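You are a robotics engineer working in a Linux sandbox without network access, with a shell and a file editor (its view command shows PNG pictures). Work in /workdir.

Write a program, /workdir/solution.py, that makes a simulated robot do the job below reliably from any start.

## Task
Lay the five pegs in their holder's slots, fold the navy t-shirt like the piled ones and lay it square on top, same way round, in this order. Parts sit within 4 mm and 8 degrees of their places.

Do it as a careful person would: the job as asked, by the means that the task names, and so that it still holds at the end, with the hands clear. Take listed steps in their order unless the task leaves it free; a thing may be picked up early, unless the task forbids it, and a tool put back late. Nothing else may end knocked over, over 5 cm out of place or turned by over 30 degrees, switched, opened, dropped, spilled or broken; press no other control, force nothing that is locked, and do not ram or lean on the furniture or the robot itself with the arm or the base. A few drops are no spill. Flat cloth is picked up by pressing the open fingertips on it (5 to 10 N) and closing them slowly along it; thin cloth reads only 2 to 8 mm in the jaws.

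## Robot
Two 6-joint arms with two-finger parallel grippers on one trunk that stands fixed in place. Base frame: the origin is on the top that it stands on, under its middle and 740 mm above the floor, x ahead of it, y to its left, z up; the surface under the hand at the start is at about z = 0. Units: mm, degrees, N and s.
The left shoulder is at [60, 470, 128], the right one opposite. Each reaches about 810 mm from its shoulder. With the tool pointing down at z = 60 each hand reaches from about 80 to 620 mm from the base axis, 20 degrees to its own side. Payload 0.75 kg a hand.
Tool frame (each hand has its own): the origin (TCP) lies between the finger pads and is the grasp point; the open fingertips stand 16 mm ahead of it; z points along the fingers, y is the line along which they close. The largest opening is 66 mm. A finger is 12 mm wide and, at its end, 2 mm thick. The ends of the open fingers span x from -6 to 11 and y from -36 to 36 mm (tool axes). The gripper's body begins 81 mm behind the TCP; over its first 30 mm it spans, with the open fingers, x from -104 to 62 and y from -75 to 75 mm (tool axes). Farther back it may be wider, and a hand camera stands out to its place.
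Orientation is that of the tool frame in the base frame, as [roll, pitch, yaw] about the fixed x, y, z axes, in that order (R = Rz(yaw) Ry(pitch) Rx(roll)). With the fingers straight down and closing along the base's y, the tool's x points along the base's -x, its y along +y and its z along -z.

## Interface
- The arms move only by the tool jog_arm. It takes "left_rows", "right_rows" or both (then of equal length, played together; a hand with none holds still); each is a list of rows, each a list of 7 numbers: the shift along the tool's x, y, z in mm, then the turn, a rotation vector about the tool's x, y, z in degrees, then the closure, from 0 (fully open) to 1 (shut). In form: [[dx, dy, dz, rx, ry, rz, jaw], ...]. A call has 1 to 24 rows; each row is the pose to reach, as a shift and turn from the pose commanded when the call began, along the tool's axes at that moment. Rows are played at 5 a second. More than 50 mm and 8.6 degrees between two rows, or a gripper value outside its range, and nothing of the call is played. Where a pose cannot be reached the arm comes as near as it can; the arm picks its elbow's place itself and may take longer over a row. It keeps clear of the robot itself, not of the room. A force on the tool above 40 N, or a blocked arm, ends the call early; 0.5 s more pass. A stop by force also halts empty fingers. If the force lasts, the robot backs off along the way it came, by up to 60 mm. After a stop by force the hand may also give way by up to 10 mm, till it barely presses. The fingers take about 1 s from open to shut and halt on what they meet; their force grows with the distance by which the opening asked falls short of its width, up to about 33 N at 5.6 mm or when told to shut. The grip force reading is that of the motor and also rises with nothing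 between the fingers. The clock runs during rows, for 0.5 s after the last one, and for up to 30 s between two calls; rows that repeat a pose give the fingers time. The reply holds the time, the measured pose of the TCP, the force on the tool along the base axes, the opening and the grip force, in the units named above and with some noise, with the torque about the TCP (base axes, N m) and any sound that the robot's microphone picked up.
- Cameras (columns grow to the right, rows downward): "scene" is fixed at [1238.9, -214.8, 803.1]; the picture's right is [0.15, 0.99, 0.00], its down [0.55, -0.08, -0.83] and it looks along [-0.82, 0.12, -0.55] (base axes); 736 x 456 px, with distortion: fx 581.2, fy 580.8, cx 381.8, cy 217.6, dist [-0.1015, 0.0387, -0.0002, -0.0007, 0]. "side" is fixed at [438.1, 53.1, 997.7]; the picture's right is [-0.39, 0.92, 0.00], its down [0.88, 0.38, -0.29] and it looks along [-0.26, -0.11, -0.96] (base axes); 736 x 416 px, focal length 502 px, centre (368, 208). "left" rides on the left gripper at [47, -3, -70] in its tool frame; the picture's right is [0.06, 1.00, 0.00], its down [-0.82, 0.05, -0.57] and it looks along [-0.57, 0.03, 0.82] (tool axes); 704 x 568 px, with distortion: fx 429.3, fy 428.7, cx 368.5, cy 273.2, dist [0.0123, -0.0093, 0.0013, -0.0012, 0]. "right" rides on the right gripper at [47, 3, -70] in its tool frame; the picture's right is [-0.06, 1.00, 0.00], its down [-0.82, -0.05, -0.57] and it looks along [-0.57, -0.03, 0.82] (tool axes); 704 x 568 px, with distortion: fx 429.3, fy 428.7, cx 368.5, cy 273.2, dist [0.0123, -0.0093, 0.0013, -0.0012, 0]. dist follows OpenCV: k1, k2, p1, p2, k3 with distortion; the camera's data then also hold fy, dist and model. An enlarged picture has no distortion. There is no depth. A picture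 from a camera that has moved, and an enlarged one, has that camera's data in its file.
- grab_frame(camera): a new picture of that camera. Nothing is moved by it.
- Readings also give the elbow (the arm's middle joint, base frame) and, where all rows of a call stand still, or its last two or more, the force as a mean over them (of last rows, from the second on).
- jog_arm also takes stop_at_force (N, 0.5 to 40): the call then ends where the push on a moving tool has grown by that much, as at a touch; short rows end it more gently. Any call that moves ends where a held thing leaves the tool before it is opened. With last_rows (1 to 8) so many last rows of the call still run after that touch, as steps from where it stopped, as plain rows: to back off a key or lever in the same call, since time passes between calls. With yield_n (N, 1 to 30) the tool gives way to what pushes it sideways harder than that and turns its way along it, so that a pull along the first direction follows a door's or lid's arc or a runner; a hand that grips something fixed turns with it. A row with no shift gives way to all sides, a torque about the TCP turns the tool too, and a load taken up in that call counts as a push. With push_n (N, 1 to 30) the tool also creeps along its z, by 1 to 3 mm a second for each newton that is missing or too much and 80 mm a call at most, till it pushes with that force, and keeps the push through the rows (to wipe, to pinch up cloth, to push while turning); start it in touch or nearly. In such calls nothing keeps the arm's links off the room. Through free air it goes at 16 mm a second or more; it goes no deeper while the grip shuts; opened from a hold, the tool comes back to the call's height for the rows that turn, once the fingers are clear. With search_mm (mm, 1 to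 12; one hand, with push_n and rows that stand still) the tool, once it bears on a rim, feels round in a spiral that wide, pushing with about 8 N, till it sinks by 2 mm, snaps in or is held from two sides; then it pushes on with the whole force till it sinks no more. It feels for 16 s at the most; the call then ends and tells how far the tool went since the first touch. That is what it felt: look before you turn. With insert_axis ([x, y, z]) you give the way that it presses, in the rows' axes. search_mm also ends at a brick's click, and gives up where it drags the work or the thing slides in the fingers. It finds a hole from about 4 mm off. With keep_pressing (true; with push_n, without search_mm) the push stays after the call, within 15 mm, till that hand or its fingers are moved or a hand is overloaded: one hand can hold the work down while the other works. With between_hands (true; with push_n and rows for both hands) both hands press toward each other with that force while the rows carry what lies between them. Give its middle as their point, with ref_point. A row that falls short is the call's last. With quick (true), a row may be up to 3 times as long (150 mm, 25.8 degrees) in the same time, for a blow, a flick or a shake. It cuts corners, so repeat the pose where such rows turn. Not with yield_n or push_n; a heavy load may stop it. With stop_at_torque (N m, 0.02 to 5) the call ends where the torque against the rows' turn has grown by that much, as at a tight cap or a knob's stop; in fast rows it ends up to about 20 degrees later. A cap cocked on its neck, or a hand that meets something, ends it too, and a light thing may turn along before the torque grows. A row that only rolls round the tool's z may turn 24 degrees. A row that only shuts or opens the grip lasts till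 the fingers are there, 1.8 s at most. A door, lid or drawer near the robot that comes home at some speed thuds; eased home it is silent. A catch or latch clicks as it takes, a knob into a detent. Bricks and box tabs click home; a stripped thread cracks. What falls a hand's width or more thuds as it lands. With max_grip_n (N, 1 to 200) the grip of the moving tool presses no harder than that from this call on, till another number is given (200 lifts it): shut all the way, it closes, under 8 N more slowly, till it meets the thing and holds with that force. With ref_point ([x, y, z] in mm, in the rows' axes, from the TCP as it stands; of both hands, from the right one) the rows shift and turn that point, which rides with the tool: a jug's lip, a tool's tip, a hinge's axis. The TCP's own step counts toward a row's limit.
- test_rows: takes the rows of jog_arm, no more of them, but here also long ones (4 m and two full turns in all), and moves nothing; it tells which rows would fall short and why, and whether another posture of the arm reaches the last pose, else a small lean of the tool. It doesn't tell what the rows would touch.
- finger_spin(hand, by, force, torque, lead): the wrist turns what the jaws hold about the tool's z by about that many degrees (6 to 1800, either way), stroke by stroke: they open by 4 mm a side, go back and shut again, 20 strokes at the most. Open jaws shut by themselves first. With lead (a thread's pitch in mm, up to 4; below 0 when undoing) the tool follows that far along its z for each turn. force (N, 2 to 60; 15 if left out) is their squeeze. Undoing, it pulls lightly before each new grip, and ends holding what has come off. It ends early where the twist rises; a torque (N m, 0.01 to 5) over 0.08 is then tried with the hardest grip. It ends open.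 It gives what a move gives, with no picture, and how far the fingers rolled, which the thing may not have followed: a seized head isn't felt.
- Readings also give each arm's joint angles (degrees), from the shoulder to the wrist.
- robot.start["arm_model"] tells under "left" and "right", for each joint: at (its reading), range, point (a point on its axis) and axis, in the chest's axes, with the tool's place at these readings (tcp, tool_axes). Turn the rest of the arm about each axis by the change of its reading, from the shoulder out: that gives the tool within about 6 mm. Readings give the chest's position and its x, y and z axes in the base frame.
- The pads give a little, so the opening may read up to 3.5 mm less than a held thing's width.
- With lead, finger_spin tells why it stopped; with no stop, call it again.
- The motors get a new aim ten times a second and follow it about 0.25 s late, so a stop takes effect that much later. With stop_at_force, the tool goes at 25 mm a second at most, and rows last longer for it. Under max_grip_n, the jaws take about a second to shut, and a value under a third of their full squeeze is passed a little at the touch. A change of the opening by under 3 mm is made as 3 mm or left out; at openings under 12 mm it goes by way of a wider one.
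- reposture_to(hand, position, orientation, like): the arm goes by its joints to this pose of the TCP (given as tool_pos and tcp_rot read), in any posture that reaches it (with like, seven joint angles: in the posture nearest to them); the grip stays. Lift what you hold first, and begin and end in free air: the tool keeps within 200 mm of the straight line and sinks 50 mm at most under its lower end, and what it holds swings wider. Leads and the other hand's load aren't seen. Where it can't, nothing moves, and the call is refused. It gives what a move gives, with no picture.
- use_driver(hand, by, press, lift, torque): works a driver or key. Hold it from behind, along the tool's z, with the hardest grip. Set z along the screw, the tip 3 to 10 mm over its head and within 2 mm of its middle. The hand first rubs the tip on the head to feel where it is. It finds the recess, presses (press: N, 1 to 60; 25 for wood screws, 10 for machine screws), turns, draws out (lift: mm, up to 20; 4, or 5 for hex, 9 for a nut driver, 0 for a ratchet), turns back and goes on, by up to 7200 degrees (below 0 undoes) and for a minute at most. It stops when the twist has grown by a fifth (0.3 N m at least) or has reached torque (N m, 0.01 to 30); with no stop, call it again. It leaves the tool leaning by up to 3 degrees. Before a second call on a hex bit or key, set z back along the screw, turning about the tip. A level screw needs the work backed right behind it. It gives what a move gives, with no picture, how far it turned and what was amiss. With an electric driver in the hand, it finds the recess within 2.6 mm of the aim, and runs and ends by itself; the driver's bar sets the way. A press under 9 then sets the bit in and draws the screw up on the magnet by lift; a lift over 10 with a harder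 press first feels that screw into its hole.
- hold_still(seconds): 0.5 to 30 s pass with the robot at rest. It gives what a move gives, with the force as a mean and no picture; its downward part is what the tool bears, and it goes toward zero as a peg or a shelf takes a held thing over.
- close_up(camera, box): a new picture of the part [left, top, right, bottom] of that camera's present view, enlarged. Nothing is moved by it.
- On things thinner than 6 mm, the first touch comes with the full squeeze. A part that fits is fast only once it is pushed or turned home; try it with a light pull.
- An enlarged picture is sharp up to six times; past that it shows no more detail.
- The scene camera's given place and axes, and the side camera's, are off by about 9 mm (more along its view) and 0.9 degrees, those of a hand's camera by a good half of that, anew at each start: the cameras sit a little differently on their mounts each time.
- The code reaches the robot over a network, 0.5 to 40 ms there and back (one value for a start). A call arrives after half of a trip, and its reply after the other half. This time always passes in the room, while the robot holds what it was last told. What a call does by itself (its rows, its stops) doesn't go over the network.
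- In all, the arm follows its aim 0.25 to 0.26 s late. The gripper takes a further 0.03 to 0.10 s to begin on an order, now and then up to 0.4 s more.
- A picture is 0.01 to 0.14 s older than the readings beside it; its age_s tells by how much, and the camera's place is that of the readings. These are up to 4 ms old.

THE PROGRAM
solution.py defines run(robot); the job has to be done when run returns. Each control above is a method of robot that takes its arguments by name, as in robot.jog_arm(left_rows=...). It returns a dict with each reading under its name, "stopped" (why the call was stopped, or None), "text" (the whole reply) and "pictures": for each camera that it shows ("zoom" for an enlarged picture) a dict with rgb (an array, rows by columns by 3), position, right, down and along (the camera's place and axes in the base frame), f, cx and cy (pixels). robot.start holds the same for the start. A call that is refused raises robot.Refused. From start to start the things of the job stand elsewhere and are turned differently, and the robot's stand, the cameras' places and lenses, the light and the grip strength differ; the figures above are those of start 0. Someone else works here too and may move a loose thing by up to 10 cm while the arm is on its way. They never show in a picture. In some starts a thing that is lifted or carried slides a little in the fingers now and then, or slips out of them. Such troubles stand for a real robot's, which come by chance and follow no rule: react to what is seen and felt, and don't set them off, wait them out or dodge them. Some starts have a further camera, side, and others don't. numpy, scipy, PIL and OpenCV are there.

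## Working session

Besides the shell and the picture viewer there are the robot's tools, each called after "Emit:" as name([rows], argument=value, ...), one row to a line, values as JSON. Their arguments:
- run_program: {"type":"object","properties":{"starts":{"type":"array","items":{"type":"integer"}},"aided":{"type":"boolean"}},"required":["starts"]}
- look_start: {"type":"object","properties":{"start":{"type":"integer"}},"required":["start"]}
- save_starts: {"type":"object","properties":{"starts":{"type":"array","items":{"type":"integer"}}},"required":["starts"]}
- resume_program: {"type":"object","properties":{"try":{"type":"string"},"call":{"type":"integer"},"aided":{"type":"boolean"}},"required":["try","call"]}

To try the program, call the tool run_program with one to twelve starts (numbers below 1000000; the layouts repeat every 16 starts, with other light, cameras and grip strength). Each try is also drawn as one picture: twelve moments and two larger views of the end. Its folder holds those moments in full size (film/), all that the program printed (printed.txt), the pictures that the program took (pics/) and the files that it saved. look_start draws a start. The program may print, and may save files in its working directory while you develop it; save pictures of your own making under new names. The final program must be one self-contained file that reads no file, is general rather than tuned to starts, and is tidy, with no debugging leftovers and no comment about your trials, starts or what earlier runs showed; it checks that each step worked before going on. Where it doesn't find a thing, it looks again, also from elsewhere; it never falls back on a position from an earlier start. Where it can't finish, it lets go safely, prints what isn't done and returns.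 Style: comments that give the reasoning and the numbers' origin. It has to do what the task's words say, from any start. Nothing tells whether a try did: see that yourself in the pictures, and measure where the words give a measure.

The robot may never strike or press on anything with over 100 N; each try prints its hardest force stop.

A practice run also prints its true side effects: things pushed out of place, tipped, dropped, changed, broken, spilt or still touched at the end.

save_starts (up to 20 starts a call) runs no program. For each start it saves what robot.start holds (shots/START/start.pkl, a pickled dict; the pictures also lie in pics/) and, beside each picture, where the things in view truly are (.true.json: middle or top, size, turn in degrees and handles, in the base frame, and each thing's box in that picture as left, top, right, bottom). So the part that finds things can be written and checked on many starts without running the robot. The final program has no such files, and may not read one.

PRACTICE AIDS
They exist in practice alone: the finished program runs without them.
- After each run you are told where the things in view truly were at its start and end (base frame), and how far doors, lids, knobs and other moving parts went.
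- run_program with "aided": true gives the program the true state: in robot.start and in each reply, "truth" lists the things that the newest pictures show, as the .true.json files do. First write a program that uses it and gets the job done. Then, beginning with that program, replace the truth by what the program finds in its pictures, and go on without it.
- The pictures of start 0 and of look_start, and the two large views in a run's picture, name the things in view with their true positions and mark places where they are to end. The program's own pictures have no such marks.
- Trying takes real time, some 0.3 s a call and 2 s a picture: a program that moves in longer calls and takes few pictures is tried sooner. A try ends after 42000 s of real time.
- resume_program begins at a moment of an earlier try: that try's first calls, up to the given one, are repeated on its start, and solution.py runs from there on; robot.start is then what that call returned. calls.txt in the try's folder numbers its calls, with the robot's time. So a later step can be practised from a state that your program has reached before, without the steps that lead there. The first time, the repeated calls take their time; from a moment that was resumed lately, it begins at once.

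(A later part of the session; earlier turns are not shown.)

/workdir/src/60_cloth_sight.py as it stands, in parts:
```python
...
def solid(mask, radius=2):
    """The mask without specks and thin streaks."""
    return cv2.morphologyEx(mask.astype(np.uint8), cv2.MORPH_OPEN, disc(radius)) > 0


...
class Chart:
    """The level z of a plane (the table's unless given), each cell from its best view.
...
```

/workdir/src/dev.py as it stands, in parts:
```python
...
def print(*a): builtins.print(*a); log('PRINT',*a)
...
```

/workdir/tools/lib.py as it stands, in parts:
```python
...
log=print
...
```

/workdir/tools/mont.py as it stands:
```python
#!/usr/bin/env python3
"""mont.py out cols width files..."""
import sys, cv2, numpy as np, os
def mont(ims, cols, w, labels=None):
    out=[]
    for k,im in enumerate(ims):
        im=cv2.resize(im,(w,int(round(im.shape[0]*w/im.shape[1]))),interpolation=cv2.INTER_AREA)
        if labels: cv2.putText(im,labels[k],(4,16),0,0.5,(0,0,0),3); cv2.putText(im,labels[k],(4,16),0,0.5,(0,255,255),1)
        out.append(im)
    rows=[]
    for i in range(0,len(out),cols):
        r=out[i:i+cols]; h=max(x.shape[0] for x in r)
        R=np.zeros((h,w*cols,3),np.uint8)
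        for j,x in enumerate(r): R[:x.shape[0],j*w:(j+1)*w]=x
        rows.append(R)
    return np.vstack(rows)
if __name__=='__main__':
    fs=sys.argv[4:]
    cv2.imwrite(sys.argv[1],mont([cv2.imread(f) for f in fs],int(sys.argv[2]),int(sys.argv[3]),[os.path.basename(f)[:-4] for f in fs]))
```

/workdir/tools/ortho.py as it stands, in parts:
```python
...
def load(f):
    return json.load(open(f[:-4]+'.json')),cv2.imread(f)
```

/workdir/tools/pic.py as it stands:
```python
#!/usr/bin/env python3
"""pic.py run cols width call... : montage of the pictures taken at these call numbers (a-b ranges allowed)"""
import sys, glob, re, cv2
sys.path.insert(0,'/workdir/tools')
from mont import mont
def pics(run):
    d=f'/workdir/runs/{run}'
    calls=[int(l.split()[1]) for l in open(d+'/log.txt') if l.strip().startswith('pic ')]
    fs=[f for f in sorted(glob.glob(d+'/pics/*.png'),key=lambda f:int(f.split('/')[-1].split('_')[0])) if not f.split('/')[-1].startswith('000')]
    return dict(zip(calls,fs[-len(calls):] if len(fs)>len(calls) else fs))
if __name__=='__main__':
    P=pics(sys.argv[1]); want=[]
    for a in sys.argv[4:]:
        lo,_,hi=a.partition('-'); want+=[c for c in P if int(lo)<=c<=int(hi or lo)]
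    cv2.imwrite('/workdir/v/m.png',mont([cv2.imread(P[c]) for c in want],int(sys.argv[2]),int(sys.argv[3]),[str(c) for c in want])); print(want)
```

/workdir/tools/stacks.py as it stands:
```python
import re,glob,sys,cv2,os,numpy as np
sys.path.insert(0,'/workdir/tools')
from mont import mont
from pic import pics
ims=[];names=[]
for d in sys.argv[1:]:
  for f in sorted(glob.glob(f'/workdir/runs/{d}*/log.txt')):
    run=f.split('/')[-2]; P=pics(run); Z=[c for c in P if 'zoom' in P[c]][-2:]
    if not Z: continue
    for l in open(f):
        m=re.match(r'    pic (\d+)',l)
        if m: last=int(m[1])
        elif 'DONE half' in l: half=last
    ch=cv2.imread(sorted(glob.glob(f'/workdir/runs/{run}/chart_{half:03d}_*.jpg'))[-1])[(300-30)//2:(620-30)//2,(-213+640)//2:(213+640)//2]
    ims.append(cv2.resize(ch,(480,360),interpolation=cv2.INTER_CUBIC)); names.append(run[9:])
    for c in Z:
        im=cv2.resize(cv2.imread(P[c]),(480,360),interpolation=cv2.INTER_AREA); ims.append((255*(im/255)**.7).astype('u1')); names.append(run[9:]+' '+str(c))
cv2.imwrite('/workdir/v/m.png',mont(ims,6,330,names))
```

```bash
cd /workdir; cat src/10_geometry.py src/20_arm.py src/90_run.py src/dev.py
```

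```text
"""Lay five pegs in their holder, fold the navy t-shirt and lay it on the pile.

Lengths are in mm and angles in degrees, in the base frame unless said otherwise.
A pose is a 4 x 4 matrix. The table top is z = 0.
"""
import contextlib
import itertools
from functools import cached_property

import cv2
import numpy as np
from scipy.ndimage import map_coordinates
from scipy.optimize import least_squares
from scipy.spatial.transform import Rotation


class Setback(Exception):
    """A step did not work out. The caller looks again and starts the step anew."""


# ------------------------------------------------------------------ geometry

def frame(position=(0, 0, 0), turn=(0, 0, 0)):
    """The pose with this origin and this rotation vector."""
    pose = np.eye(4)
    pose[:3, :3] = cv2.Rodrigues(np.radians(np.asarray(turn, float)))[0]
    pose[:3, 3] = position
    return pose


def flat(place, yaw, z=0.0):
    """The pose of a thing that lies level."""
    return frame((place[0], place[1], z), (0, 0, yaw))


def nudged(pose, change):
    """The pose shifted and turned along its own axes (three numbers each)."""
    return pose @ frame(change[:3], change[3:6])


def inverse(pose):
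    return np.linalg.inv(pose)


def carry(pose, points):
    """Points given in a pose's own axes, as seen from outside it."""
    return np.asarray(points, float) @ pose[:3, :3].T + pose[:3, 3]


def turn_of(pose):
    return np.degrees(cv2.Rodrigues(np.ascontiguousarray(pose[:3, :3]))[0].ravel())


def norm(vector):
    return float(np.linalg.norm(vector))


def heading(vector):
    return float(np.degrees(np.arctan2(vector[1], vector[0])))


def toward(angle):
    """The level unit vector with this heading."""
    return np.array([np.cos(np.radians(angle)), np.sin(np.radians(angle))])


def yaw_of(pose):
    return heading(pose[:2, 0])


def wrap(angle, period=360):
    return (angle + period / 2) % period - period / 2


def at_height(places, z):
    """Places on the table (the last axis holds x and y) raised to a height."""
    places = np.asarray(places, float)[..., :2]
    return np.concatenate([places, np.full(places.shape[:-1] + (1,), float(z))], -1)


def within(pose, places):
    """Places on the table in the own axes of a level pose."""
    return carry(inverse(pose), at_height(places, 0))[..., :2]


def placed(pose, places):
    """Places given in the own axes of a level pose, on the table."""
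    return carry(pose, at_height(places, 0))[..., :2]


# ---------------------------------------------------------------------- arms

# From robot.start["arm_model"]: with all joints at zero an arm stands straight up.
SHOULDERS = {"left": np.array([60.0, 470, 128]), "right": np.array([60.0, -470, 128])}
UPPER_ARM, FOREARM, HAND = 305.9, 300.0, 199.7
JOINT_AXES = np.eye(3)[[2, 1, 1, 2, 1, 2]]
LINKS = (0, 0, UPPER_ARM, FOREARM, 0, 0)
# The joints' ranges less some 5 degrees; the elbow stays 18 degrees short of straight.
JOINT_LOW = np.array([-170, -85, 18, -170, -100, -170])
JOINT_HIGH = np.array([170, 77, 160, 170, 121, 170])
# Rough masses (kg) and their centres on the upper arm, the forearm and the hand.
MASSES = ((1, 0.8, (0, 0, 153)), (2, 0.8, (0, 0, 150)), (5, 0.9, (-15, 0, 70)))
# The soft joints rest this far below their command per N m of that weight,
# and friction keeps them this far behind it (degrees, from command less reading).
DROOP = np.array([0, 0.12, 0.16, 0.5, 0.5, 0])
FRICTION = np.array([0.3, 0.55, 0.6, 0.22, 0.24, 0.33])

TIP = np.array([3.3, 0, 16])  # between the fingertips, in the tool frame
FULL_OPENING = 66.0
FINGERS_DOWN = frame(turn=(0, 180, 0))


def joint_frames(joints):
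    """Each joint's pose about the shoulder."""
    steps = (frame((0, 0, link), axis * angle)
             for link, axis, angle in zip(LINKS, JOINT_AXES, joints))
    return list(itertools.accumulate(steps, np.matmul))


def weight_torques(joints):
    """What the arm's own weight puts on each joint, in N m."""
    frames = np.array(joint_frames(joints))
    axes = np.einsum("jab,jb->ja", frames[:, :3, :3], JOINT_AXES)
    torques = np.zeros(6)
    for link, mass, centre in MASSES:
        lever = carry(frames[link], centre) - frames[:, :3, 3]
        moment = 9.8e-3 * mass * (lever[:, 0] * axes[:, 1] - lever[:, 1] * axes[:, 0])
        torques[:link + 1] += moment[:link + 1]
    return torques


def tool_pose(tip, yaw, lean):
    """Fingers down with the camera behind them as seen along yaw, then leaned.

    lean is a level vector: the way the fingers point, as long as the angle.
    """
    return (frame(tip, (lean[1], -lean[0], 0)) @ frame(turn=(0, 0, yaw))
            @ FINGERS_DOWN @ frame(-TIP))


class Arm:
    """One arm: its kinematics, the errors of its readings and where it was sent."""

    # The errors of the readings, with their likely sizes: the joints' zeros, the
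    # joints' give per N m, the place of the shoulder, and the camera's mount.
    ERROR_SIZES = np.array([1.5, 1.5, 1.5, 3, 3, 3] + [0.001, 0.15, 0.2, 1, 1.5, 0.001]
                           + [3, 3, 1.5] + [5, 5, 5, 0.4, 0.4, 0.4])

    def __init__(self, name, start):
        self.name = name
        self.side = 1 if name == "left" else -1
        self.shoulder = SHOULDERS[name]
        self.errors = np.zeros(len(self.ERROR_SIZES))
        self.joints = np.zeros(6)
        # What is added to the joints' commands: always, and in the way that each is going.
        self.trim, self.friction, self.going = np.zeros(6), FRICTION.copy(), np.zeros(6)
        self.take(start)
        self.mount = inverse(self.read) @ picture_pose(start["pictures"][name])
        self.command = self.read
        self.aim = dict(tip=self.tip, yaw=0.0, lean=np.zeros(2), opening=FULL_OPENING)

    def take(self, reply):
        """Keep this arm's readings from a reply."""
        self.read = frame(reply[self.name + "_tool_pos"])
        self.read[:3, :3] = Rotation.from_euler(
            "xyz", reply[self.name + "_tcp_rot"], degrees=True).as_matrix()
        self.joints = self.joints_for(self.read)
        self.width = reply[self.name + "_grip_width"]
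        self.force = np.array(reply[self.name + "_ft_force"], float)

    def forward(self, joints):
        return frame(self.shoulder) @ joint_frames(joints)[-1] @ frame((0, 0, HAND))

    def joints_for(self, pose):
        """Inverse kinematics, elbow up. Beyond its reach the elbow comes out straight."""
        wrist = pose[:3, 3] - HAND * pose[:3, 2] - self.shoulder
        cosine = (wrist @ wrist - UPPER_ARM ** 2 - FOREARM ** 2) / (2 * UPPER_ARM * FOREARM)
        elbow = np.degrees(np.arccos(np.clip(cosine, -1, 1)))
        waist = heading(wrist)
        pitch = (heading((wrist[2], norm(wrist[:2])))
                 - heading(FOREARM * toward(elbow) + (UPPER_ARM, 0)))
        rest = inverse(frame(turn=(0, 0, waist)) @ frame(turn=(0, pitch + elbow, 0))) @ pose
        twist, bend = heading(rest[:2, 2]), np.degrees(np.arccos(np.clip(rest[2, 2], -1, 1)))
        roll = heading((-rest[2, 0], rest[2, 1]))
        if abs(twist) > 120:  # the same pose with the wrist bent upward
            twist, bend, roll = wrap(twist + 180), -bend, wrap(roll + 180)
        return np.array([waist, pitch, elbow, twist, bend, roll])

    def true_pose(self, joints, torques, errors):
        """Where the tool really is at these readings."""
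        return frame(errors[12:15]) @ self.forward(joints + errors[:6] + errors[6:12] * torques)

    def readings_for(self, pose):
        """The readings at which the tool really has this pose."""
        joints = self.joints_for(frame(-self.errors[12:15]) @ pose)
        return joints - self.errors[:6] - self.errors[6:12] * weight_torques(joints)

    @property
    def pose(self):
        return self.true_pose(self.joints, weight_torques(self.joints), self.errors)

    @property
    def tip(self):
        return carry(self.pose, TIP)

    def bearing(self, place):
        return heading(np.asarray(place)[:2] - self.shoulder[:2])

    def reaches(self, pose):
        joints = self.joints_for(pose)
        read = joints - self.errors[:6]
        return joints[2] > JOINT_LOW[2] and all((JOINT_LOW - 3 < read) & (read < JOINT_HIGH))

    def lean_needed(self, tip, yaw, lean=(0, 0)):
        """The lean, with as much added away from the shoulder as the reach asks for."""
        outward = toward(self.bearing(tip))
        for extra in range(125):
            leaned = np.asarray(lean, float) + extra * outward
            joints = self.joints_for(tool_pose(tip, yaw, leaned))
            if (joints[2] > JOINT_LOW[2] and joints[1] < JOINT_HIGH[1]
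                    and joints[4] - self.errors[4] < JOINT_HIGH[4]):
                return leaned
        raise Setback(f"the {self.name} hand cannot reach {np.round(tip)}")

    def pose_for(self, aim):
        return tool_pose(aim["tip"], aim["yaw"],
                         self.lean_needed(aim["tip"], aim["yaw"], aim["lean"]))

    def commands_for(self, aims):
        """Poses to command so that the tool follows the aims despite droop and friction."""
        before, poses = self.joints, []
        for aim in aims:
            joints = self.readings_for(self.pose_for(aim))
            self.going = np.tanh(wrap(joints - before) / 0.15)
            poses.append(self.forward(joints + self.friction * self.going + self.trim
                                      - DROOP * weight_torques(joints)))
            before = joints
        return poses

    def miss(self):
        """How far the readings put the fingertips from their aim."""
        return self.tip - self.aim["tip"]


def step(tip=None, yaw=None, lean=None, opening=None, rows=None):
    """One leg of a hand's path. What is left out stays; rows makes the leg last longer."""
    given = dict(tip=tip, yaw=yaw, lean=lean, opening=opening, rows=rows)
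    return {key: np.asarray(value, float) for key, value in given.items() if value is not None}


def raised(leg, height):
    """The same step with the fingertips higher."""
    return dict(leg, tip=leg["tip"] + (0, 0, height))


def step_to(tool):
    """The step that gives the tool this pose."""
    tilt = np.degrees(np.arccos(np.clip(-tool[2, 2], -1, 1)))
    lean = tilt * toward(heading(tool[:2, 2]))
    upright = frame(turn=(-lean[1], lean[0], 0)) @ tool
    return step(carry(tool, TIP), yaw_of(upright) + 180, lean)


class Hands:
    """Moves one arm or both along paths of the fingertips."""

    # jog_arm allows 24 rows, and 50 mm and 8.6 degrees from one row to the next.
    ROWS, SHIFT, TURN = 24, 49.0, 8.4

    def __init__(self, robot):
        self.robot = robot
        self.left, self.right = Arm("left", robot.start), Arm("right", robot.start)
        self.both = (self.left, self.right)

    def take(self, reply):
        for arm in self.both:
            arm.take(reply)
        self.clock = reply["clock"]  #dev

    def other(self, arm):
        return self.right if arm is self.left else self.left

    def anchor(self, arm):
        """Rows count from a command that no reading tells; reposture_to makes it known."""
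        pose = arm.commands_for([arm.aim])[0]
        angles = Rotation.from_matrix(pose[:3, :3]).as_euler("xyz", degrees=True)
        now = self.robot.hold_still(seconds=0.5)[arm.name + "_joint angles"]
        with contextlib.suppress(self.robot.Refused):
            self.take(self.robot.reposture_to(hand=arm.name, position=pose[:3, 3].tolist(),
                                              orientation=angles.tolist(), like=list(now)))
            arm.command = pose

    def move(self, paths, stride=40.0, **options):
        """Play each arm's list of steps, leg by leg in time with the other's.

        stride is the fingertips' way per row, at five rows a second.
        Returns False if the robot ended the move early.
        """
        aims = self._sample(paths, stride)
        poses = {arm: arm.commands_for(aims[arm]) for arm in paths}
        rows = list(self._within_limits(aims, poses))
        for first in range(0, len(rows), self.ROWS):
            if not self._play(rows[first:first + self.ROWS], options):
                return False
        return True

    def go(self, arm, *steps, **options):
        return self.move({arm: steps}, **options)

    def press(self, paths, force):
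        """Play the steps while the tools, which lean alike, push down with this force."""
        down = np.mean([-arm.command[2, :3] for arm in paths], axis=0)
        ended = self.move(paths, push_n=force, insert_axis=down.tolist())
        # The robot has moved its command by itself. That lies at the reading where the table
        # bears 7 N of the arm, and by the whole droop above it where the arm hangs free.
        for arm in paths:
            hanging = np.clip(1 - arm.force[2] / 7, 0, 1) if ended else 1
            arm.command = arm.forward(arm.joints - hanging * DROOP * weight_torques(arm.joints))
            arm.aim = dict(arm.aim, tip=arm.tip)

    def settle(self, arm, tolerance, tries=4, axes=None):
        """Work off what friction and droop have left. Only for a tool in free air.

        With axes the tolerance holds along them, and three times as much otherwise.
        """
        for _ in range(tries):
            miss = arm.miss()
            if max(norm(miss) / 3, norm(miss if axes is None else axes @ miss)) < tolerance:
                break
            left_over = wrap(arm.readings_for(arm.pose_for(arm.aim)) - arm.joints)
            arm.trim = np.clip(arm.trim + 0.3 * left_over, -1.2, 1.2)
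            arm.friction = np.clip(arm.friction + 0.3 * left_over * arm.going, 0, 2 * FRICTION)
            self.go(arm, step())

    def _sample(self, paths, stride):
        aims = {arm: [arm.aim] for arm in paths}
        for legs in itertools.zip_longest(*paths.values(), fillvalue={}):
            ends, count = {}, 1
            for arm, leg in zip(paths, legs):
                start = aims[arm][-1]
                end = ends[arm] = {key: leg.get(key, start[key]) for key in start}
                # The wrist rolls half a turn to either side of the arm's own bearing.
                bearing = arm.bearing(end["tip"])
                end["yaw"] = bearing + wrap(end["yaw"] - bearing)
                swing = np.hypot(end["yaw"] - start["yaw"], norm(end["lean"] - start["lean"]))
                count = max(count, norm(end["tip"] - start["tip"]) / stride, swing / 7.2,
                            leg.get("rows", 1))
            count = int(np.ceil(count))
            for arm, end in ends.items():
                start = aims[arm][-1]
                aims[arm] += [{key: start[key] + (end[key] - start[key]) * row / count
                               for key in start} for row in range(1, count + 1)]
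        return {arm: path[1:] for arm, path in aims.items()}

    def _within_limits(self, aims, poses):
        """Yield rows as {arm: (pose, aim)}, split where one would be too long."""
        last = {arm: arm.command for arm in aims}
        for row in range(len(next(iter(aims.values())))):
            changes = {}
            for arm in aims:
                change = inverse(last[arm]) @ poses[arm][row]
                changes[arm] = np.r_[change[:3, 3], turn_of(change)]
            parts = 1 + int(max(max(norm(change[:3]) / self.SHIFT, norm(change[3:]) / self.TURN)
                                for change in changes.values()))
            for part in range(1, parts + 1):
                yield {arm: (nudged(last[arm], changes[arm] * part / parts), aims[arm][row])
                       for arm in aims}
            last = {arm: poses[arm][row] for arm in aims}

    def _play(self, rows, options):
        arguments = {}
        for arm in rows[0]:
            changes = [(inverse(arm.command) @ row[arm][0], row[arm][1]) for row in rows]
            arguments[arm.name + "_rows"] = [
                [*change[:3, 3].tolist(), *turn_of(change).tolist(),
                 float(np.clip(1 - aim["opening"] / FULL_OPENING, 0, 1))]
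                for change, aim in changes]
        reply = self.robot.jog_arm(**arguments, **options)
        self.take(reply)
        for arm in rows[0]:
            arm.command, arm.aim = rows[-1][arm]
            log_move(arm, reply, len(rows))  #dev
            # After a stop or a shortfall the robot counts on from where the tool is.
            if reply["stopped"] or f"{arm.name} hand out of reach" in reply["text"]:
                arm.command = arm.forward(arm.joints)
            if reply["stopped"]:
                nearest = min((row[arm][1] for row in rows),
                              key=lambda aim: norm(aim["tip"] - arm.tip))
                arm.aim = dict(nearest, tip=arm.tip)
        return not reply["stopped"]



# ------------------------------------------------------------------- the job

def run(robot):
    cell = Cell(robot)
    dev_start(cell)  #dev
    peg_step, shirt_step = "laying the pegs in their slots", "folding and stacking the shirt"
    undone = [peg_step, shirt_step]
    try:
        cell.calibrate()
        pegs = PegJob(cell)
        if pegs.run():
            undone.remove(peg_step)
            dev_save(cell, holder=pegs.holder)  #dev
            shirt = ShirtJob(cell, pegs.holder)
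            if shirt.run():
                undone.remove(shirt_step)
            undone += [f"sliding the {name} back" for name in shirt.tidy()]
            pegs.holder = shirt.holder.pose
            if not pegs.run():  # they have to have stayed in their slots
                undone.append(peg_step)
    except (Setback, robot.Refused) as trouble:
        print("Stopped:", trouble)
        cell.let_go()
    cell.rest(*cell.hands.both)
    print("Not done: " + "; ".join(undone) if undone else "All done.")
# ---- development only
import time, pickle, builtins
np.set_printoptions(precision=1, suppress=True, linewidth=220)
LOG=open('log.txt','w',buffering=1); T0=time.time(); DEV={}
def log(*a): LOG.write(' '.join(map(str,a))+'\n')
def print(*a): builtins.print(*a); log('PRINT',*a)
def log_move(arm,reply,n):
    extra=[l for l in reply['text'].split('\n') if not l.startswith(('clock','left_','right_','chest','left joints','right joints')) and 'stops so far' not in l]
    log(f"    t={reply['clock']} w={time.time()-T0:.0f} #{DEV.get('calls')} n={n} {arm.name[0]} tip={arm.tip} miss={arm.miss()} F={arm.force} w={arm.width}",*(['!!',reply['stopped'],extra] if reply['stopped'] or extra else []))
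class Spy:
    def __init__(s,robot): s._r=robot
    def __getattr__(s,k):
        v=getattr(s._r,k)
        if k in('start','Refused'): return v
        def call(**kw):
            r=v(**kw); DEV['calls']=DEV.get('calls',0)+1
            if r.get('truth'):
                for t in r['truth']:
                    if t['name']!='line peg': DEV[t['name']]=t
                DEV['truth']=r['truth']
            if k in('grab_frame','close_up'): log('    pic',DEV['calls'],kw['camera'])
            return r
        return call
def dev_start(cell):
    DEV["cell"]=cell
    cell.robot=cell.hands.robot=cell.eyes.robot=Spy(cell.robot); DEV['truth0']=DEV['truth']=cell.robot.start.get('truth') or []
    for t in DEV['truth']: DEV[t['name']]=t
def truth_near(pose):
    T=[t for t in DEV['truth'] if t['name']=='line peg']
    if T:
        t=min(T,key=lambda t:norm(pose[:2,3]-t['centre'][:2])); return 'err',pose[:2,3]-t['centre'][:2],round(wrap(yaw_of(pose)-t['yaw']),1)
def log_calibration(cell):
    for c in cell.eyes.cameras.values(): log('CAL',c.name,c.errors,c.wood.round(2).tolist(),c in cell.eyes.fingertips)
    for k,(kind,p) in enumerate(cell.eyes.landmarks):
        T=[t for t in DEV['truth0'] if t['name']==('line peg' if kind=='peg' else 'peg holder')]
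        t=min(T,key=lambda t:norm(p[:2]-t['centre'][:2])) if T else None
        log('CAL',kind,p,[sum(s[1]==k and s[0].camera is c for s in cell.eyes.sightings) for c in cell.eyes.cameras.values()],'err',t and p[:2]-t['centre'][:2])
def dev_save(cell,name='state',**more):
    pickle.dump(dict(arms={a.name:dict(errors=a.errors,trim=a.trim,friction=a.friction,command=a.command,aim=a.aim,mount=a.mount) for a in cell.hands.both},
        cams={n:dict(errors=c.errors,wood_samples=c.wood_samples,fingers=c.fingers) for n,c in cell.eyes.cameras.items()},more=more,calls=DEV.get('calls')),open(name+'.pkl','wb'))
    log('friction',(10*cell.right.friction),10*cell.right.trim); log('SAVED',name,'after call',DEV.get('calls'))

def truth_slots():
    H=DEV.get('peg holder')
    if not H: return ''
    h=flat(H['centre'],H['yaw'])
    return 'TRUE '+' '.join('%d,%d,z%d,t%d'%(*carry(inverse(h),t['centre']),t['tilt']) for t in DEV['truth'] if t['name']=='line peg' and np.all(np.abs(carry(inverse(h),t['centre'])[:2])<(55,95)))
def dev_load(cell,path):
    st=pickle.load(open(path,'rb'))
    for a in cell.hands.both:
        d=st['arms'][a.name]; a.errors[:]=d['errors']; a.trim=d['trim']; a.friction=d.get('friction',a.friction); a.command=d['command']; a.aim=d['aim']; a.mount=d['mount']
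    for n,c in cell.eyes.cameras.items():
        d=st['cams'][n]; c.errors[:]=d['errors']; c.wood_samples=d['wood_samples']; c.fingers=d['fingers']
    DEV['calls']=st['calls']
    return st['more']
def chart_picture(chart,views,z,box=None):
    pts=at_height(Chart.PLACES,z) if np.ndim(z)==0 else z; best=np.zeros(pts.shape[:2]); im=np.zeros(pts.shape,'f4')
    for v in views:
        r=pts-v.pose[:3,3]; m=r[...,2]**2/np.linalg.norm(r,axis=-1)**3*(v.sample(v.clear,pts)>.99); im[m>best]=v.sample(v.rgb[...,::-1],pts)[m>best]; best=np.maximum(best,m)
    im=(255*(im.clip(0,255)/255)**.6).astype('u1'); o=im.copy(); o[35::50]=255; o[:,20::50]=255; im=cv2.addWeighted(im,.8,o,.2,0)
    for p in chart.edge(chart.shirt,chart.known): im[int((p[0]-30)/2),int((p[1]+640)/2)]=(0,255,0)
    return im
def log_chart(chart,views,z):
    DEV['charts']=DEV.get('charts',0)+1
    cv2.imwrite(f"chart_{DEV.get('calls',0):03d}_{DEV['charts']:02d}.jpg",chart_picture(chart,views,z),[1,92])
def truth_of(slider):
    T=sorted([t for t in DEV['truth'] if t['name']==('piled t-shirt' if slider.NAME=='pile' else 'peg holder')],key=lambda t:-t['centre'][2])
    return 'TRUE '+' '.join('(%d,%d,%d)'%(*t['centre'][:2],t['yaw']-90*(slider.NAME=='pile')) for t in T) if T else ''
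def truth_shirt():
    t=DEV.get('navy t-shirt')
    return f"TRUE {np.array(t['own_corners']).astype(int).tolist()} {[int(v) for v in t['neck']]} {t['lies_open']} top {t['top_z']}" if t and 'own_corners' in t else ''
def truth_box():
    t=DEV.get('navy t-shirt'); P=sorted([t for t in DEV['truth'] if t['name']=='piled t-shirt'],key=lambda t:-t['centre'][2])
    if not(t and P): return ''
    f=flat(P[0]['centre'],P[0]['yaw']-90); return 'BOX '+str({k:within(f,np.array(t[k])).round().tolist() for k in('corners','own_corners','centre','neck')})
def dev_snap(*names):
    for n in names:
        try: DEV['cell'].robot.grab_frame(camera=n)
        except DEV['cell'].robot.Refused: pass
class Fake:
    def __init__(s,robot):
        s._r=robot; st=dict(robot.start)
        if len(st.get('pictures') or {})<3: st['pictures']=pickle.load(open('/workdir/shots/0/start.pkl','rb'))['pictures']
        s.start=st
    def __getattr__(s,k): return getattr(s._r,k)
def job_save(job,name):
    sl=lambda s:s and {k:v for k,v in s.__dict__.items() if k in('pose','home','room','cover')}
    dev_save(job.cell,name,job={k:v for k,v in job.__dict__.items() if k not in('cell','hands','cloth','left','right','pile','holder','chart','lead')},lead=(job.lead[0].name,job.lead[1]),pile=sl(job.pile),slider=sl(job.holder),chart={k:v for k,v in job.chart.__dict__.items()})
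def job_load(robot,state):
    cell=Cell(Fake(robot)); dev_start(cell); m=dev_load(cell,f'/workdir/runs/{state}.pkl')
    if 'job' not in m: return ShirtJob(cell,m.get('holder'))
    job=ShirtJob.__new__(ShirtJob); job.__dict__.update(m['job'],cell=cell,hands=cell.hands,cloth=ClothHands(cell),left=cell.left,right=cell.right)
    n,w=m.get('lead',('right',-90)); job.lead=(getattr(cell,n),w)
    job.chart=Chart.__new__(Chart); job.chart.__dict__.update(m['chart']); T=(Chart.PLACES[...,0]<job.front)&(Chart.PLACES[...,1]>-525)
    job.pile=Pile(cell,T); job.pile.__dict__.update(m['pile']); job.holder=Holder(cell,T,None); job.holder.__dict__.update(m['slider'])
    return job
def dev_stage(job,name):
    DEV['bad']=DEV.get('bad',0)+(name=='bad'); log('==== DONE',name,'t',job.hands.clock,'w',round(time.time()-T0))
    job_save(job,name+(str(DEV['bad']) if DEV['bad'] else ''))
    return DEV['bad']>=DEV.get('max_bad',24)
def dev_adopt(job,calls,paths,opening=0):
    DEV['calls']=calls
    for arm,path in paths.items():
        arm.aim={**arm.aim,**path[-1],'opening':np.array(float(opening))}; arm.command=arm.commands_for([arm.aim])[0]
        if opening>60: job.hands.anchor(arm)
def dev_zoom(place,r=160,cam='scene'):
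    cell=DEV['cell']; v=cell.eyes.look(cam); p=v.project(np.array(place,float)); k=r*v.pixels_per_mm(np.array(place,float)); h,w=v.rgb.shape[:2]
    box=[int(np.clip(p[0]-k,0,w-20)),int(np.clip(p[1]-.75*k,0,h-20)),int(np.clip(p[0]+k,20,w)),int(np.clip(p[1]+.75*k,20,h))]
    try: cell.robot.close_up(camera=cam,box=box)
    except cell.robot.Refused as e: log('zoom refused',e)
```

```bash
cd /workdir; cat src/70_slide.py; cat tools/t_front.py; cat tools/build.py; nproc
```

```text
# ------------------------------------------------------------------- sliding

def number(place):
    """A place or a way on the table as x + iy; a product then turns it."""
    return place[..., 0] + 1j * place[..., 1]


def pair(value):
    return np.stack([np.real(value), np.imag(value)], -1)


class Slider:
    """A firm thing that one hand slides elsewhere for a while, and then back to its place.

    The open fingertips push low on one of its sides. It then moves square to that side,
    and follows them along an arc. Its pose is planned as the complex numbers middle and along.
    """

    NAME = HALF = OPENING = None
    GAP = 32.0  # the fingers come down this far from the side
    # A stroke is one of these ways in the thing's own axes, bends (per mm) and lengths.
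    WAYS, BENDS, LENGTHS = np.ix_([1, 1j, -1, -1j], np.radians(np.linspace(-0.3, 0.3, 11)),
                                  np.arange(0, 420, 14.0))
    # The feet of the pole and of the arms, as middle and radius.
    FEET = (((0, 0), 45), (SHOULDERS["left"][:2], 110), (SHOULDERS["right"][:2], 110))

    def __init__(self, cell, arm, table):
        self.cell, self.hands, self.arm, self.table = cell, cell.hands, arm, table
        self.pose = self.home = None
        feet = np.min([np.linalg.norm(Chart.PLACES - middle, axis=-1) - radius
                       for middle, radius in self.FEET], axis=0)
        self.room = np.minimum(feet, Chart.depth(table)) - 10  # what each cell has to spare

    def locate(self):
        raise NotImplementedError

    def postures(self):
        """How the fingers may push, best first: their lean and the height of their tips."""
        raise NotImplementedError

    def corners(self, middle, along):
        """Far left, near left, near right and far right, on the last axis."""
        own = number(self.HALF * [(1, 1), (-1, 1), (-1, -1), (1, -1)])
        return np.expand_dims(middle, -1) + np.multiply.outer(along, own)

    @staticmethod
    def numbers(pose):
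        return number(pose[:, 3]), number(pose[:, 0])

    def corners_at(self, pose):
        return self.corners(*self.numbers(pose))

    def slide(self, shortfall, cloth=None):
        """Push until shortfall(corners), a distance from what is wanted, is under 12 mm.

        cloth is a mask to keep off; it is given on the way out, and not on the way back.
        Returns the shortfall that is left.
        """
        for strokes_left in range(9, -1, -1):
            self.locate()
            left = shortfall(self.corners_at(self.pose))
            log("  slide", self.NAME, self.pose[:2, 3], round(yaw_of(self.pose), 1), round(left), truth_of(self))  #dev
            stroke = strokes_left and left > 12 and self.best_stroke(shortfall, cloth)
            if not stroke:
                return left
            if self.home is None:
                self.home = self.pose
            self.push(*stroke)

    def slide_home(self):
        """True if it is well within the 50 mm and 30 degrees that the task allows."""
        if self.home is None:
            return True
        home = self.corners_at(self.home)
        self.slide(lambda corners: np.abs(corners - home).mean(-1) - 4)
        off = inverse(self.home) @ self.pose
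        return norm(off[:2, 3]) < 38 and abs(yaw_of(off)) < 22

    def strokes(self, middle, along):
        """Where all strokes take it from some poses, with the fingertips' place and way."""
        turns = self.BENDS * self.LENGTHS
        start = np.multiply.outer(along, self.WAYS)
        middle = (np.expand_dims(middle, (-1, -2, -3))
                  + start * self.LENGTHS * np.sinc(turns / 2 / np.pi) * np.exp(0.5j * turns))
        way = start * np.exp(1j * turns)
        # The table's friction resists a turn at the mean radius, 0.55 of that of the corners.
        offset = self.BENDS * (0.55 * norm(self.HALF)) ** 2
        tip = middle - way * (np.abs(pair(self.WAYS)) @ self.HALF + 1j * offset)
        return middle, way / self.WAYS, tip, way

    def hand_fits(self, tip, way):
        """The hand reaches there, and its camera keeps off the arm's foot and the pole."""
        shoulder, camera = number(self.arm.shoulder), tip - 65 * way
        return ((abs(camera - shoulder) < 570) & (np.minimum(abs(tip), abs(camera)) > 75)
                & (np.minimum(abs(tip - shoulder), abs(camera - shoulder)) > 195))

    def best_stroke(self, shortfall, cloth):
        """The first of the two strokes that do most good, as (way, bend, length) indices."""
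        off_cloth = np.full(self.room.shape, 1e3) if cloth is None else -Chart.depth(cloth) - 35

        def spare(middle, along):
            corners = self.corners(middle, along)
            outline = np.linspace(corners, np.roll(corners, 1, -1), 4, endpoint=False)
            return Chart.values(np.minimum(self.room, off_cloth), pair(outline)).min((0, -1))

        def costs(middle, along, tip, way):
            start = tip - self.GAP * way
            free = (spare(middle, along) >= least) & self.hand_fits(tip, way)
            can_start = self.hand_fits(start, way) & (Chart.values(off_cloth, pair(start)) > 0)
            free &= can_start[..., :1]
            free = np.logical_and.accumulate(free, -1)
            if cloth is not None:  # on the way out, only what can be undone from the other side
                free &= self.hand_fits(2 * middle - start, -way)
            effort = 8 + self.LENGTHS * (0.05 + 8 * np.abs(self.BENDS))
            return np.where(self.LENGTHS == 0, 0, np.where(free, effort, np.inf))

        # Where the thing stands or has stood in a margin, it may go on doing so.
        least = min(0, *(spare(*self.numbers(pose)) - 2
                         for pose in (self.pose, self.home if cloth is None else self.pose)))
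        first = self.strokes(*self.numbers(self.pose))
        total = costs(*first)
        moved = np.isfinite(total) & (self.LENGTHS > 0)
        second = self.strokes(first[0][moved], first[1][moved])
        rest = costs(*second) + np.maximum(shortfall(self.corners(*second[:2])), 0)
        total[moved] += rest.min((1, 2, 3), initial=np.inf)
        total[..., 0] = shortfall(self.corners_at(self.pose))
        best = np.unravel_index(total.argmin(), total.shape)
        return best if best[2] else None

    def pushing(self, tip, way, roll):
        """The step for the fingertips at a place, leaning the way they push if they can."""
        postures = self.postures()
        for lean, height in (*postures, (0, min(postures)[1])):
            pose = at_height(pair(tip), height), heading(pair(way)) + roll, lean * pair(way)
            if self.arm.reaches(tool_pose(*pose)):
                break
        return step(*pose, self.OPENING)

    def push(self, side, bend, length):
        middle, along, tips, ways = (values[side, bend, :length + 1]
                                     for values in self.strokes(*self.numbers(self.pose)))
        log("  stroke", side, pair(middle[-1]), round(heading(pair(along[-1]))))  #dev
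        # The wrist cannot roll a full half turn, so toward its shoulder the hand pushes backward.
        arm = self.arm
        roll = 180 * (np.abs(np.angle(ways / (tips - number(arm.shoulder)), deg=True)).max() > 150)
        start = self.pushing(tips[0] - self.GAP * ways[0], ways[0], roll)
        self.hands.go(arm, self.cell.rise_step(arm, 150), raised(start, 140), raised(start, 45),
                      stride=46)
        self.hands.go(arm, start, stop_at_force=20)
        back = 0
        if norm(arm.tip - start["tip"]) < 15:  # or else it has come down on something
            # Too low the fingertips dig into the table, and too high they climb a rounded side.
            # So their height is set with care, and felt again every 70 mm.
            self.hands.settle(arm, 1.3, tries=3, axes=np.eye(3)[2:])
            for part in np.array_split(np.arange(length + 1), length // 5 + 1):
                steps = (self.pushing(tips[index], ways[index], roll) for index in part)
                if not self.hands.go(arm, *steps, stride=18) or arm.miss()[2] > 4.5:
                    break
            end = part[-1]
            self.pose, back = flat(pair(middle[end]), heading(pair(along[end]))), 25 * ways[end]
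        clear = at_height(arm.aim["tip"][:2] - pair(back), arm.aim["tip"][2] + 10)
        self.hands.go(arm, step(clear), step(at_height(clear, 150)))


class Holder(Slider):
    NAME, HALF, OPENING = "holder", HOLDER_SIZE / 2, 54.0

    def __init__(self, cell, table, pose):
        super().__init__(cell, cell.right, table)
        self.pose = pose

    def postures(self):
        return (12, 8.5), (25, 8.5)

    def locate(self):
        for distance in (200, 300, 380):
            pose_step = vantage(self.arm, self.pose[:2, 3], distance)
            view = self.cell.view_from(self.arm, pose_step or self.cell.rest_step(self.arm))
            found = find_holder(view, self.pose)
            if found:
                turn = wrap(yaw_of(found[0]) - yaw_of(self.pose), 180)
                self.pose = flat(found[0][:2, 3], yaw_of(self.pose) + turn)
                return
        raise Setback("the holder is not to be seen")


class Pile(Slider):
    """Pushed by its lowest shirt, below the middle of that shirt's 21 mm."""

    NAME, HALF, OPENING = "pile", np.array([122, 107.0]), FULL_OPENING
    TOP = 41.0
    SIDE_LOOKS = ((350, 500), (350, 700), (350, 280))

    def __init__(self, cell, table):
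        super().__init__(cell, cell.left, table)
        self.cover = None  # the outline that it has with the navy shirt on it

    def postures(self):
        """Leaning by 15 degrees the fingers' edges are upright; by 30 they miss the navy shirt."""
        return ((15, 5.5), (25, 6.5)) if self.cover is None else ((30, 8.5), (22, 7), (15, 5.5))

    def look(self, places, covered):
        """From over these places: the mask of the pile's top, and the places on its edge."""
        views = []
        for place in places:
            # Seen along its length it fits between the fingers.
            turn = 0 if self.pose is None else wrap(yaw_of(self.pose) - self.arm.bearing(place), 90)
            pose_step = vantage(self.arm, place, 330, turn) or self.cell.rest_step(self.arm)
            views.append(self.cell.view_from(self.arm, pose_step))
        # Its rounded edges show 9 mm below its top; the navy shirt adds 30 mm.
        z = self.TOP - 9 + 30 * covered
        chart, floor = Chart(views, z), np.any([self.floor_behind(view, z) for view in views], 0)
        top = main_part(chart.grey & ~floor | chart.navy & self.table & covered)
        ground = chart.wood | (floor & chart.known if covered else chart.navy)
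        return top, chart.edge(top, ground), chart

    def floor_behind(self, view, z):
        """The cells at level z through which a view sees the floor, which is as grey as a pile."""
        eye = view.pose[:3, 3]
        behind = eye[:2] + (Chart.PLACES - eye[:2]) * eye[2] / (eye[2] - z)
        return Chart.values(Chart.depth(self.table), behind) < 8

    def locate(self):
        """Look from where it was, or from elsewhere, until it is in the middle of a view."""
        covered = self.cover is not None
        for place in ([] if self.pose is None else [self.pose[:2, 3]]) + list(self.SIDE_LOOKS):
            for _ in range(3):
                top, edge, _ = self.look([place], covered)
                if top.sum() * Chart.CELL ** 2 < 6000:  # an eighth of it
                    break
                middle = Chart.PLACES[top].mean(0)
                if len(edge) > 80 and norm(middle - place) < 70:
                    pose, misses = fit_outline(edge, self.cover if covered else PILE_OUTLINE,
                                               [flat(middle, yaw) for yaw in (-30, 0, 30)])
                    log("  pile", pose[:2, 3], round(yaw_of(pose), 1), np.percentile(misses, [50, 80, 95]))  #dev
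                    if np.median(misses) < 12:
                        self.pose = pose
                        return
                place = middle
        raise Setback("the pile is not to be seen")

    def learn_cover(self):
        """Learn its outline with the navy shirt on it. Returns that shirt's edge, in own axes."""
        _, edge, chart = self.look(placed(self.pose, [(-50, 0), (50, 0)]), True)
        navy_edge = chart.edge(chart.shirt, chart.known)
        if min(len(edge), len(navy_edge)) < 80:
            raise Setback("the shirt is not to be seen on the pile")
        self.cover = cv2.convexHull(within(self.pose, edge).astype(np.float32))[:, 0]
        return within(self.pose, navy_edge)
exec(open('/workdir/tools/lib.py').read())
from pic import pics
import re
ims=[];names=[]
for run in sorted(glob.glob('/workdir/runs/069_*')+glob.glob('/workdir/runs/07[01]_*')):
    name=os.path.basename(run); P=pics(name); r=Run(name,'room'); last=[]; out=[]
    for l in open(run+'/log.txt'):
        m=re.match(r'    pic (\d+)',l)
        if m: last.append(int(m[1]))
        if l.startswith(('table','LAID')) and len(out)<2:
            V=[r.view(P[k]) for k in last[-3:]]; row=[]
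            x,y=np.moveaxis(Chart.PLACES,-1,0)
            for vs in (V,V[:1],V[1:2],V[2:]):
                c=Chart(vs,0); wood=solid(c.wood,5); f=(x*wood).max(0)
                seen=Chart.values(c.known,np.stack([f+16,y[0]],-1))>.5
                ok=wood.any(0)&seen&(abs(y[0])<280)&(f>500)
                row.append('%s'%np.percentile(f[ok],[20,50,80]).astype(int) if ok.any() else '-')
            out.append(' '.join(row))
            if l.startswith('table'):
                out[-1]=l.split()[1]+' '+out[-1]
                if name[-2:] in('57','31','43','48'):
                    c=Chart(V); im=chart_picture(c,V,4.0); e=cv2.Canny(solid(c.wood,5).astype('u1')*255,50,100)>0; im[e]=(255,0,0); ims.append(im); names.append(name)
    print(name,' | '.join(out))
cv2.imwrite('/workdir/v/m.png',mont(ims,2,730,names))
#!/usr/bin/env python3
"""build.py [final | extra files...]: joins src/NN_*.py into solution.py"""
import sys, glob, re
parts=[open(f).read() for f in sorted(glob.glob('/workdir/src/[0-9]*.py'))]
if sys.argv[1:]==['final']:
    text=''.join(l for l in ''.join(parts).splitlines(True) if not l.rstrip().endswith('#dev'))
else:
    text=''.join(parts)+'\n\n'+open('/workdir/src/dev.py').read()+''.join(open(f).read() for f in sys.argv[1:])
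compile(text,'solution.py','exec'); open('/workdir/solution.py','w').write(text); print(len(text.splitlines()),'lines')
2
```

```bash
cd /workdir; cat > tools/t_front2.py <<'EOF'
exec(open('/workdir/tools/lib.py').read())
from pic import pics
import re
for run in sorted(glob.glob('/workdir/runs/06[89]_*')+glob.glob('/workdir/runs/07[01]_*')):
    name=os.path.basename(run)
    try: st=pickle.load(open(run+'/room.pkl','rb'))
    except Exception as e: print(name,e); continue
    c=st['more']['chart']; wood=solid(c['wood'],5); x,y=np.moveaxis(Chart.PLACES,-1,0)
    f=(x*wood).max(0); mid=np.abs(np.abs(y[0])-150)<80
    L=open(run+'/log.txt').read().split('\n'); draws=[]
    for i,l in enumerate(L):
        if l.startswith('  cuffs') and 'dict_values' in l and l.count('dict_values')==1:
            nums=re.findall(r'-?\d+\.?\d*',l); ck=next((m for m in L[i:] if m.startswith(('CHECK','PRINT'))),'')
            m=re.findall(r'\[([^\]]*)\]',ck); mis=m[1].split()[2] if len(m)>1 else ck
            cu,hx,end=float(nums[0]),min(float(nums[1]),float(nums[3])),float(nums[-1])
            draws.append('(%d>%d c%d m%s)'%(hx,end,cu+end-hx,mis))
    print(name,st['more']['job']['front'],np.percentile(f[mid],[10,30,50,70,90]).astype(int),' '.join(draws))
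EOF
time python3 tools/t_front2.py
```

```text
068_start27 570.0 [564 566 566 568 568] (419>562 c494 m4.8)
068_start36 566.0 [558 564 566 566 566] (415>558 c495 m3.4)
068_start37 566.0 [562 562 562 562 562] (394>557 c531 m91.7) (414>546 c531 m39.4) (469>544 c530 m11.2) (498>558 c515 m4.4)
068_start40 566.0 [564 564 567 568 568] (411>558 c523 m5.)
069_start28 572.0 [568 570 570 572 572] (378>549 c537 m55.4) (382>557 c536 m5.9)
069_start31 584.0 [566 566 566 566 566] (423>576 c508 m6.9)
069_start32 560.0 [562 562 562 562 562] 
069_start33 564.0 [560 560 562 562 562] (419>556 c501 m3.4)
069_start35 562.0 [560 560 560 560 562] (408>554 c499 m3.2)
069_start38 564.0 [564 564 566 566 566] (394>556 c527 m82.) (417>556 c489 m4.4)
070_start41 568.0 [566 566 568 568 568] (410>560 c529 m63.2) (408>560 c515 m5.) (416>560 c494 m6.)
070_start42 560.0 [560 562 564 566 566] (418>552 c489 m5.2)
070_start45 568.0 [562 562 566 568 570] (368>541 c533 m105.1) (407>560 c516 m4.6)
070_start48 560.0 [560 562 562 564 564] (421>552 c485 m3.6)
070_start50 562.0 [564 564 564 564 566] (387>548 c527 m23.2) (506>554 c515 m5.6) (414>554 c490 m4.2)
070_start55 566.0 [566 568 568 570 570] (423>558 c490 m4.1)
071_start43 574.0 [568 568 571 572 574] (416>566 c512 m4.6)
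071_start44 570.0 [568 570 570 572 572] (400>562 c514 m5.1)
071_start46 574.0 [566 566 566 566 566] (395>566 c529 m5.) (409>566 c508 m4.6)
071_start49 568.0 [564 564 564 564 566] (401>560 c518 m4.)
071_start51 560.0 [560 560 561 562 562] (405>552 c500 m4.6)
071_start57 584.0 [566 566 568 568 568] (396>571 c548 mPRINT Shirt: the shirt is not to be seen)
real	0m0.778s
user	0m0.747s
sys	0m0.099s
```

```bash
cd /workdir; python3 tools/stacks.py 071; python3 tools/attempts.py 071 | head -150
```

```text
## 071_start43
   r3.8 len526 l4.8 c415 | w99 z168 x336 => the shirt hangs rolled up
   r3.4 len534 l3.1 c418 | w159 z79 x448 r3.6 | w331 z66 l4.6 | w193 z78 x478 l6.5 | w335 z69 => OK
## 071_start44
   r2.0 len570 l5.6 c441 | w137 z156 x354 => the shirt hangs rolled up
   r3.3 len570 l4.3 c408 | w157 z78 x454 r3.6 | w330 z78 l4.0 | w216 z87 x474 l3.6 | w333 z60 => OK
## 071_start46
   r2.2 len570 l5.6 c467 | w229 z135 x406 => the shirt hangs rolled up
   l4.2 len434 r4.3 c426 | w251 z141 | w231 z126 x370 => the shirt hangs rolled up
   r4.0 len532 l7.8 c395 | w250 z149 | w211 z135 => the shirt slipped out of the fingers
   r4.9 len570 l4.4 c409 | w178 z113 x364 => the shirt hangs rolled up
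   l3.4 len570 r4.9 c346 len570 l4.5 c418 | w191 z170 x338 => the shirt hangs rolled up
   r3.2 len570 l3.0 c445 | w231 z138 | w183 z116 x386 => the shirt hangs rolled up
   r3.4 len550 l4.7 c406 | w143 z116 x376 => the shirt hangs rolled up
   r4.2 len562 l7.2 c414 | w218 z159 x332 => the shirt hangs rolled up
   l4.9 len418 r4.5 c268 len542 => the left hand cannot reach the shirt
   r3.8 len444 => the left hand cannot reach the shirt
   r7.2 len356 l7.3 c238 len562 r3.6 c377 len570 l6.6 c419 | w239 z163 | w315 z165 l8.5 | w159 z179 x332 => the shirt hangs rolled up
   l3.2 len570 r3.6 c380 len508 l4.2 c397 | w244 z146 | w233 z138 x336 => the shirt hangs rolled up
   l4.0 len504 r4.5 c400 | w131 z175 => the shirt slipped out of the fingers
   r6.8 len534 => the left hand cannot reach the shirt
   r8.6 len480 => the left hand cannot reach the shirt
   r7.2 len512 l6.8 c347 len564 r3.9 c384 len488 l4.0 c418 | w231 z86 | w236 z74 x470 r4.4 | w311 z77 l4.2 | w226 z100 x468 l4.0 | w317 z79 l4.4 => the shirt lies face up
   r6.8 len508 l2.3 c423 | w233 z122 | w237 z116 x440 l3.6 | w323 z113 r5.5 | w200 z70 x482 r3.8 | w327 z51 => OK
## 071_start49
   r1.3 r3.6 len548 l4.5 c427 | w272 z170 l3.4 | w327 z53 l4.0 | w213 z78 x464 l3.7 | w335 z58 r6.3 | w219 z90 x464 r4.0 | w333 z74 => OK
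## 071_start51
   r3.7 len570 l5.2 c441 | w244 z163 | w255 z156 x370 => the shirt hangs rolled up
   r5.0 len444 l6.7 c277 len430 r5.1 c339 len554 l4.4 c384 len486 r3.0 c422 | w127 z31 x452 l5.0 | w305 z60 r5.8 | w193 z84 x474 r3.7 | w315 z70 => OK
## 071_start57
   r0.0 r3.4 len570 l4.2 c450 | w147 z146 x370 => the shirt hangs rolled up
   r3.0 len570 l4.2 c449 | w167 z85 x466 r3.8 | w326 z65 l4.2 | w194 z89 x442 l5.3 | w333 z77 => the shirt is not to be seen
```

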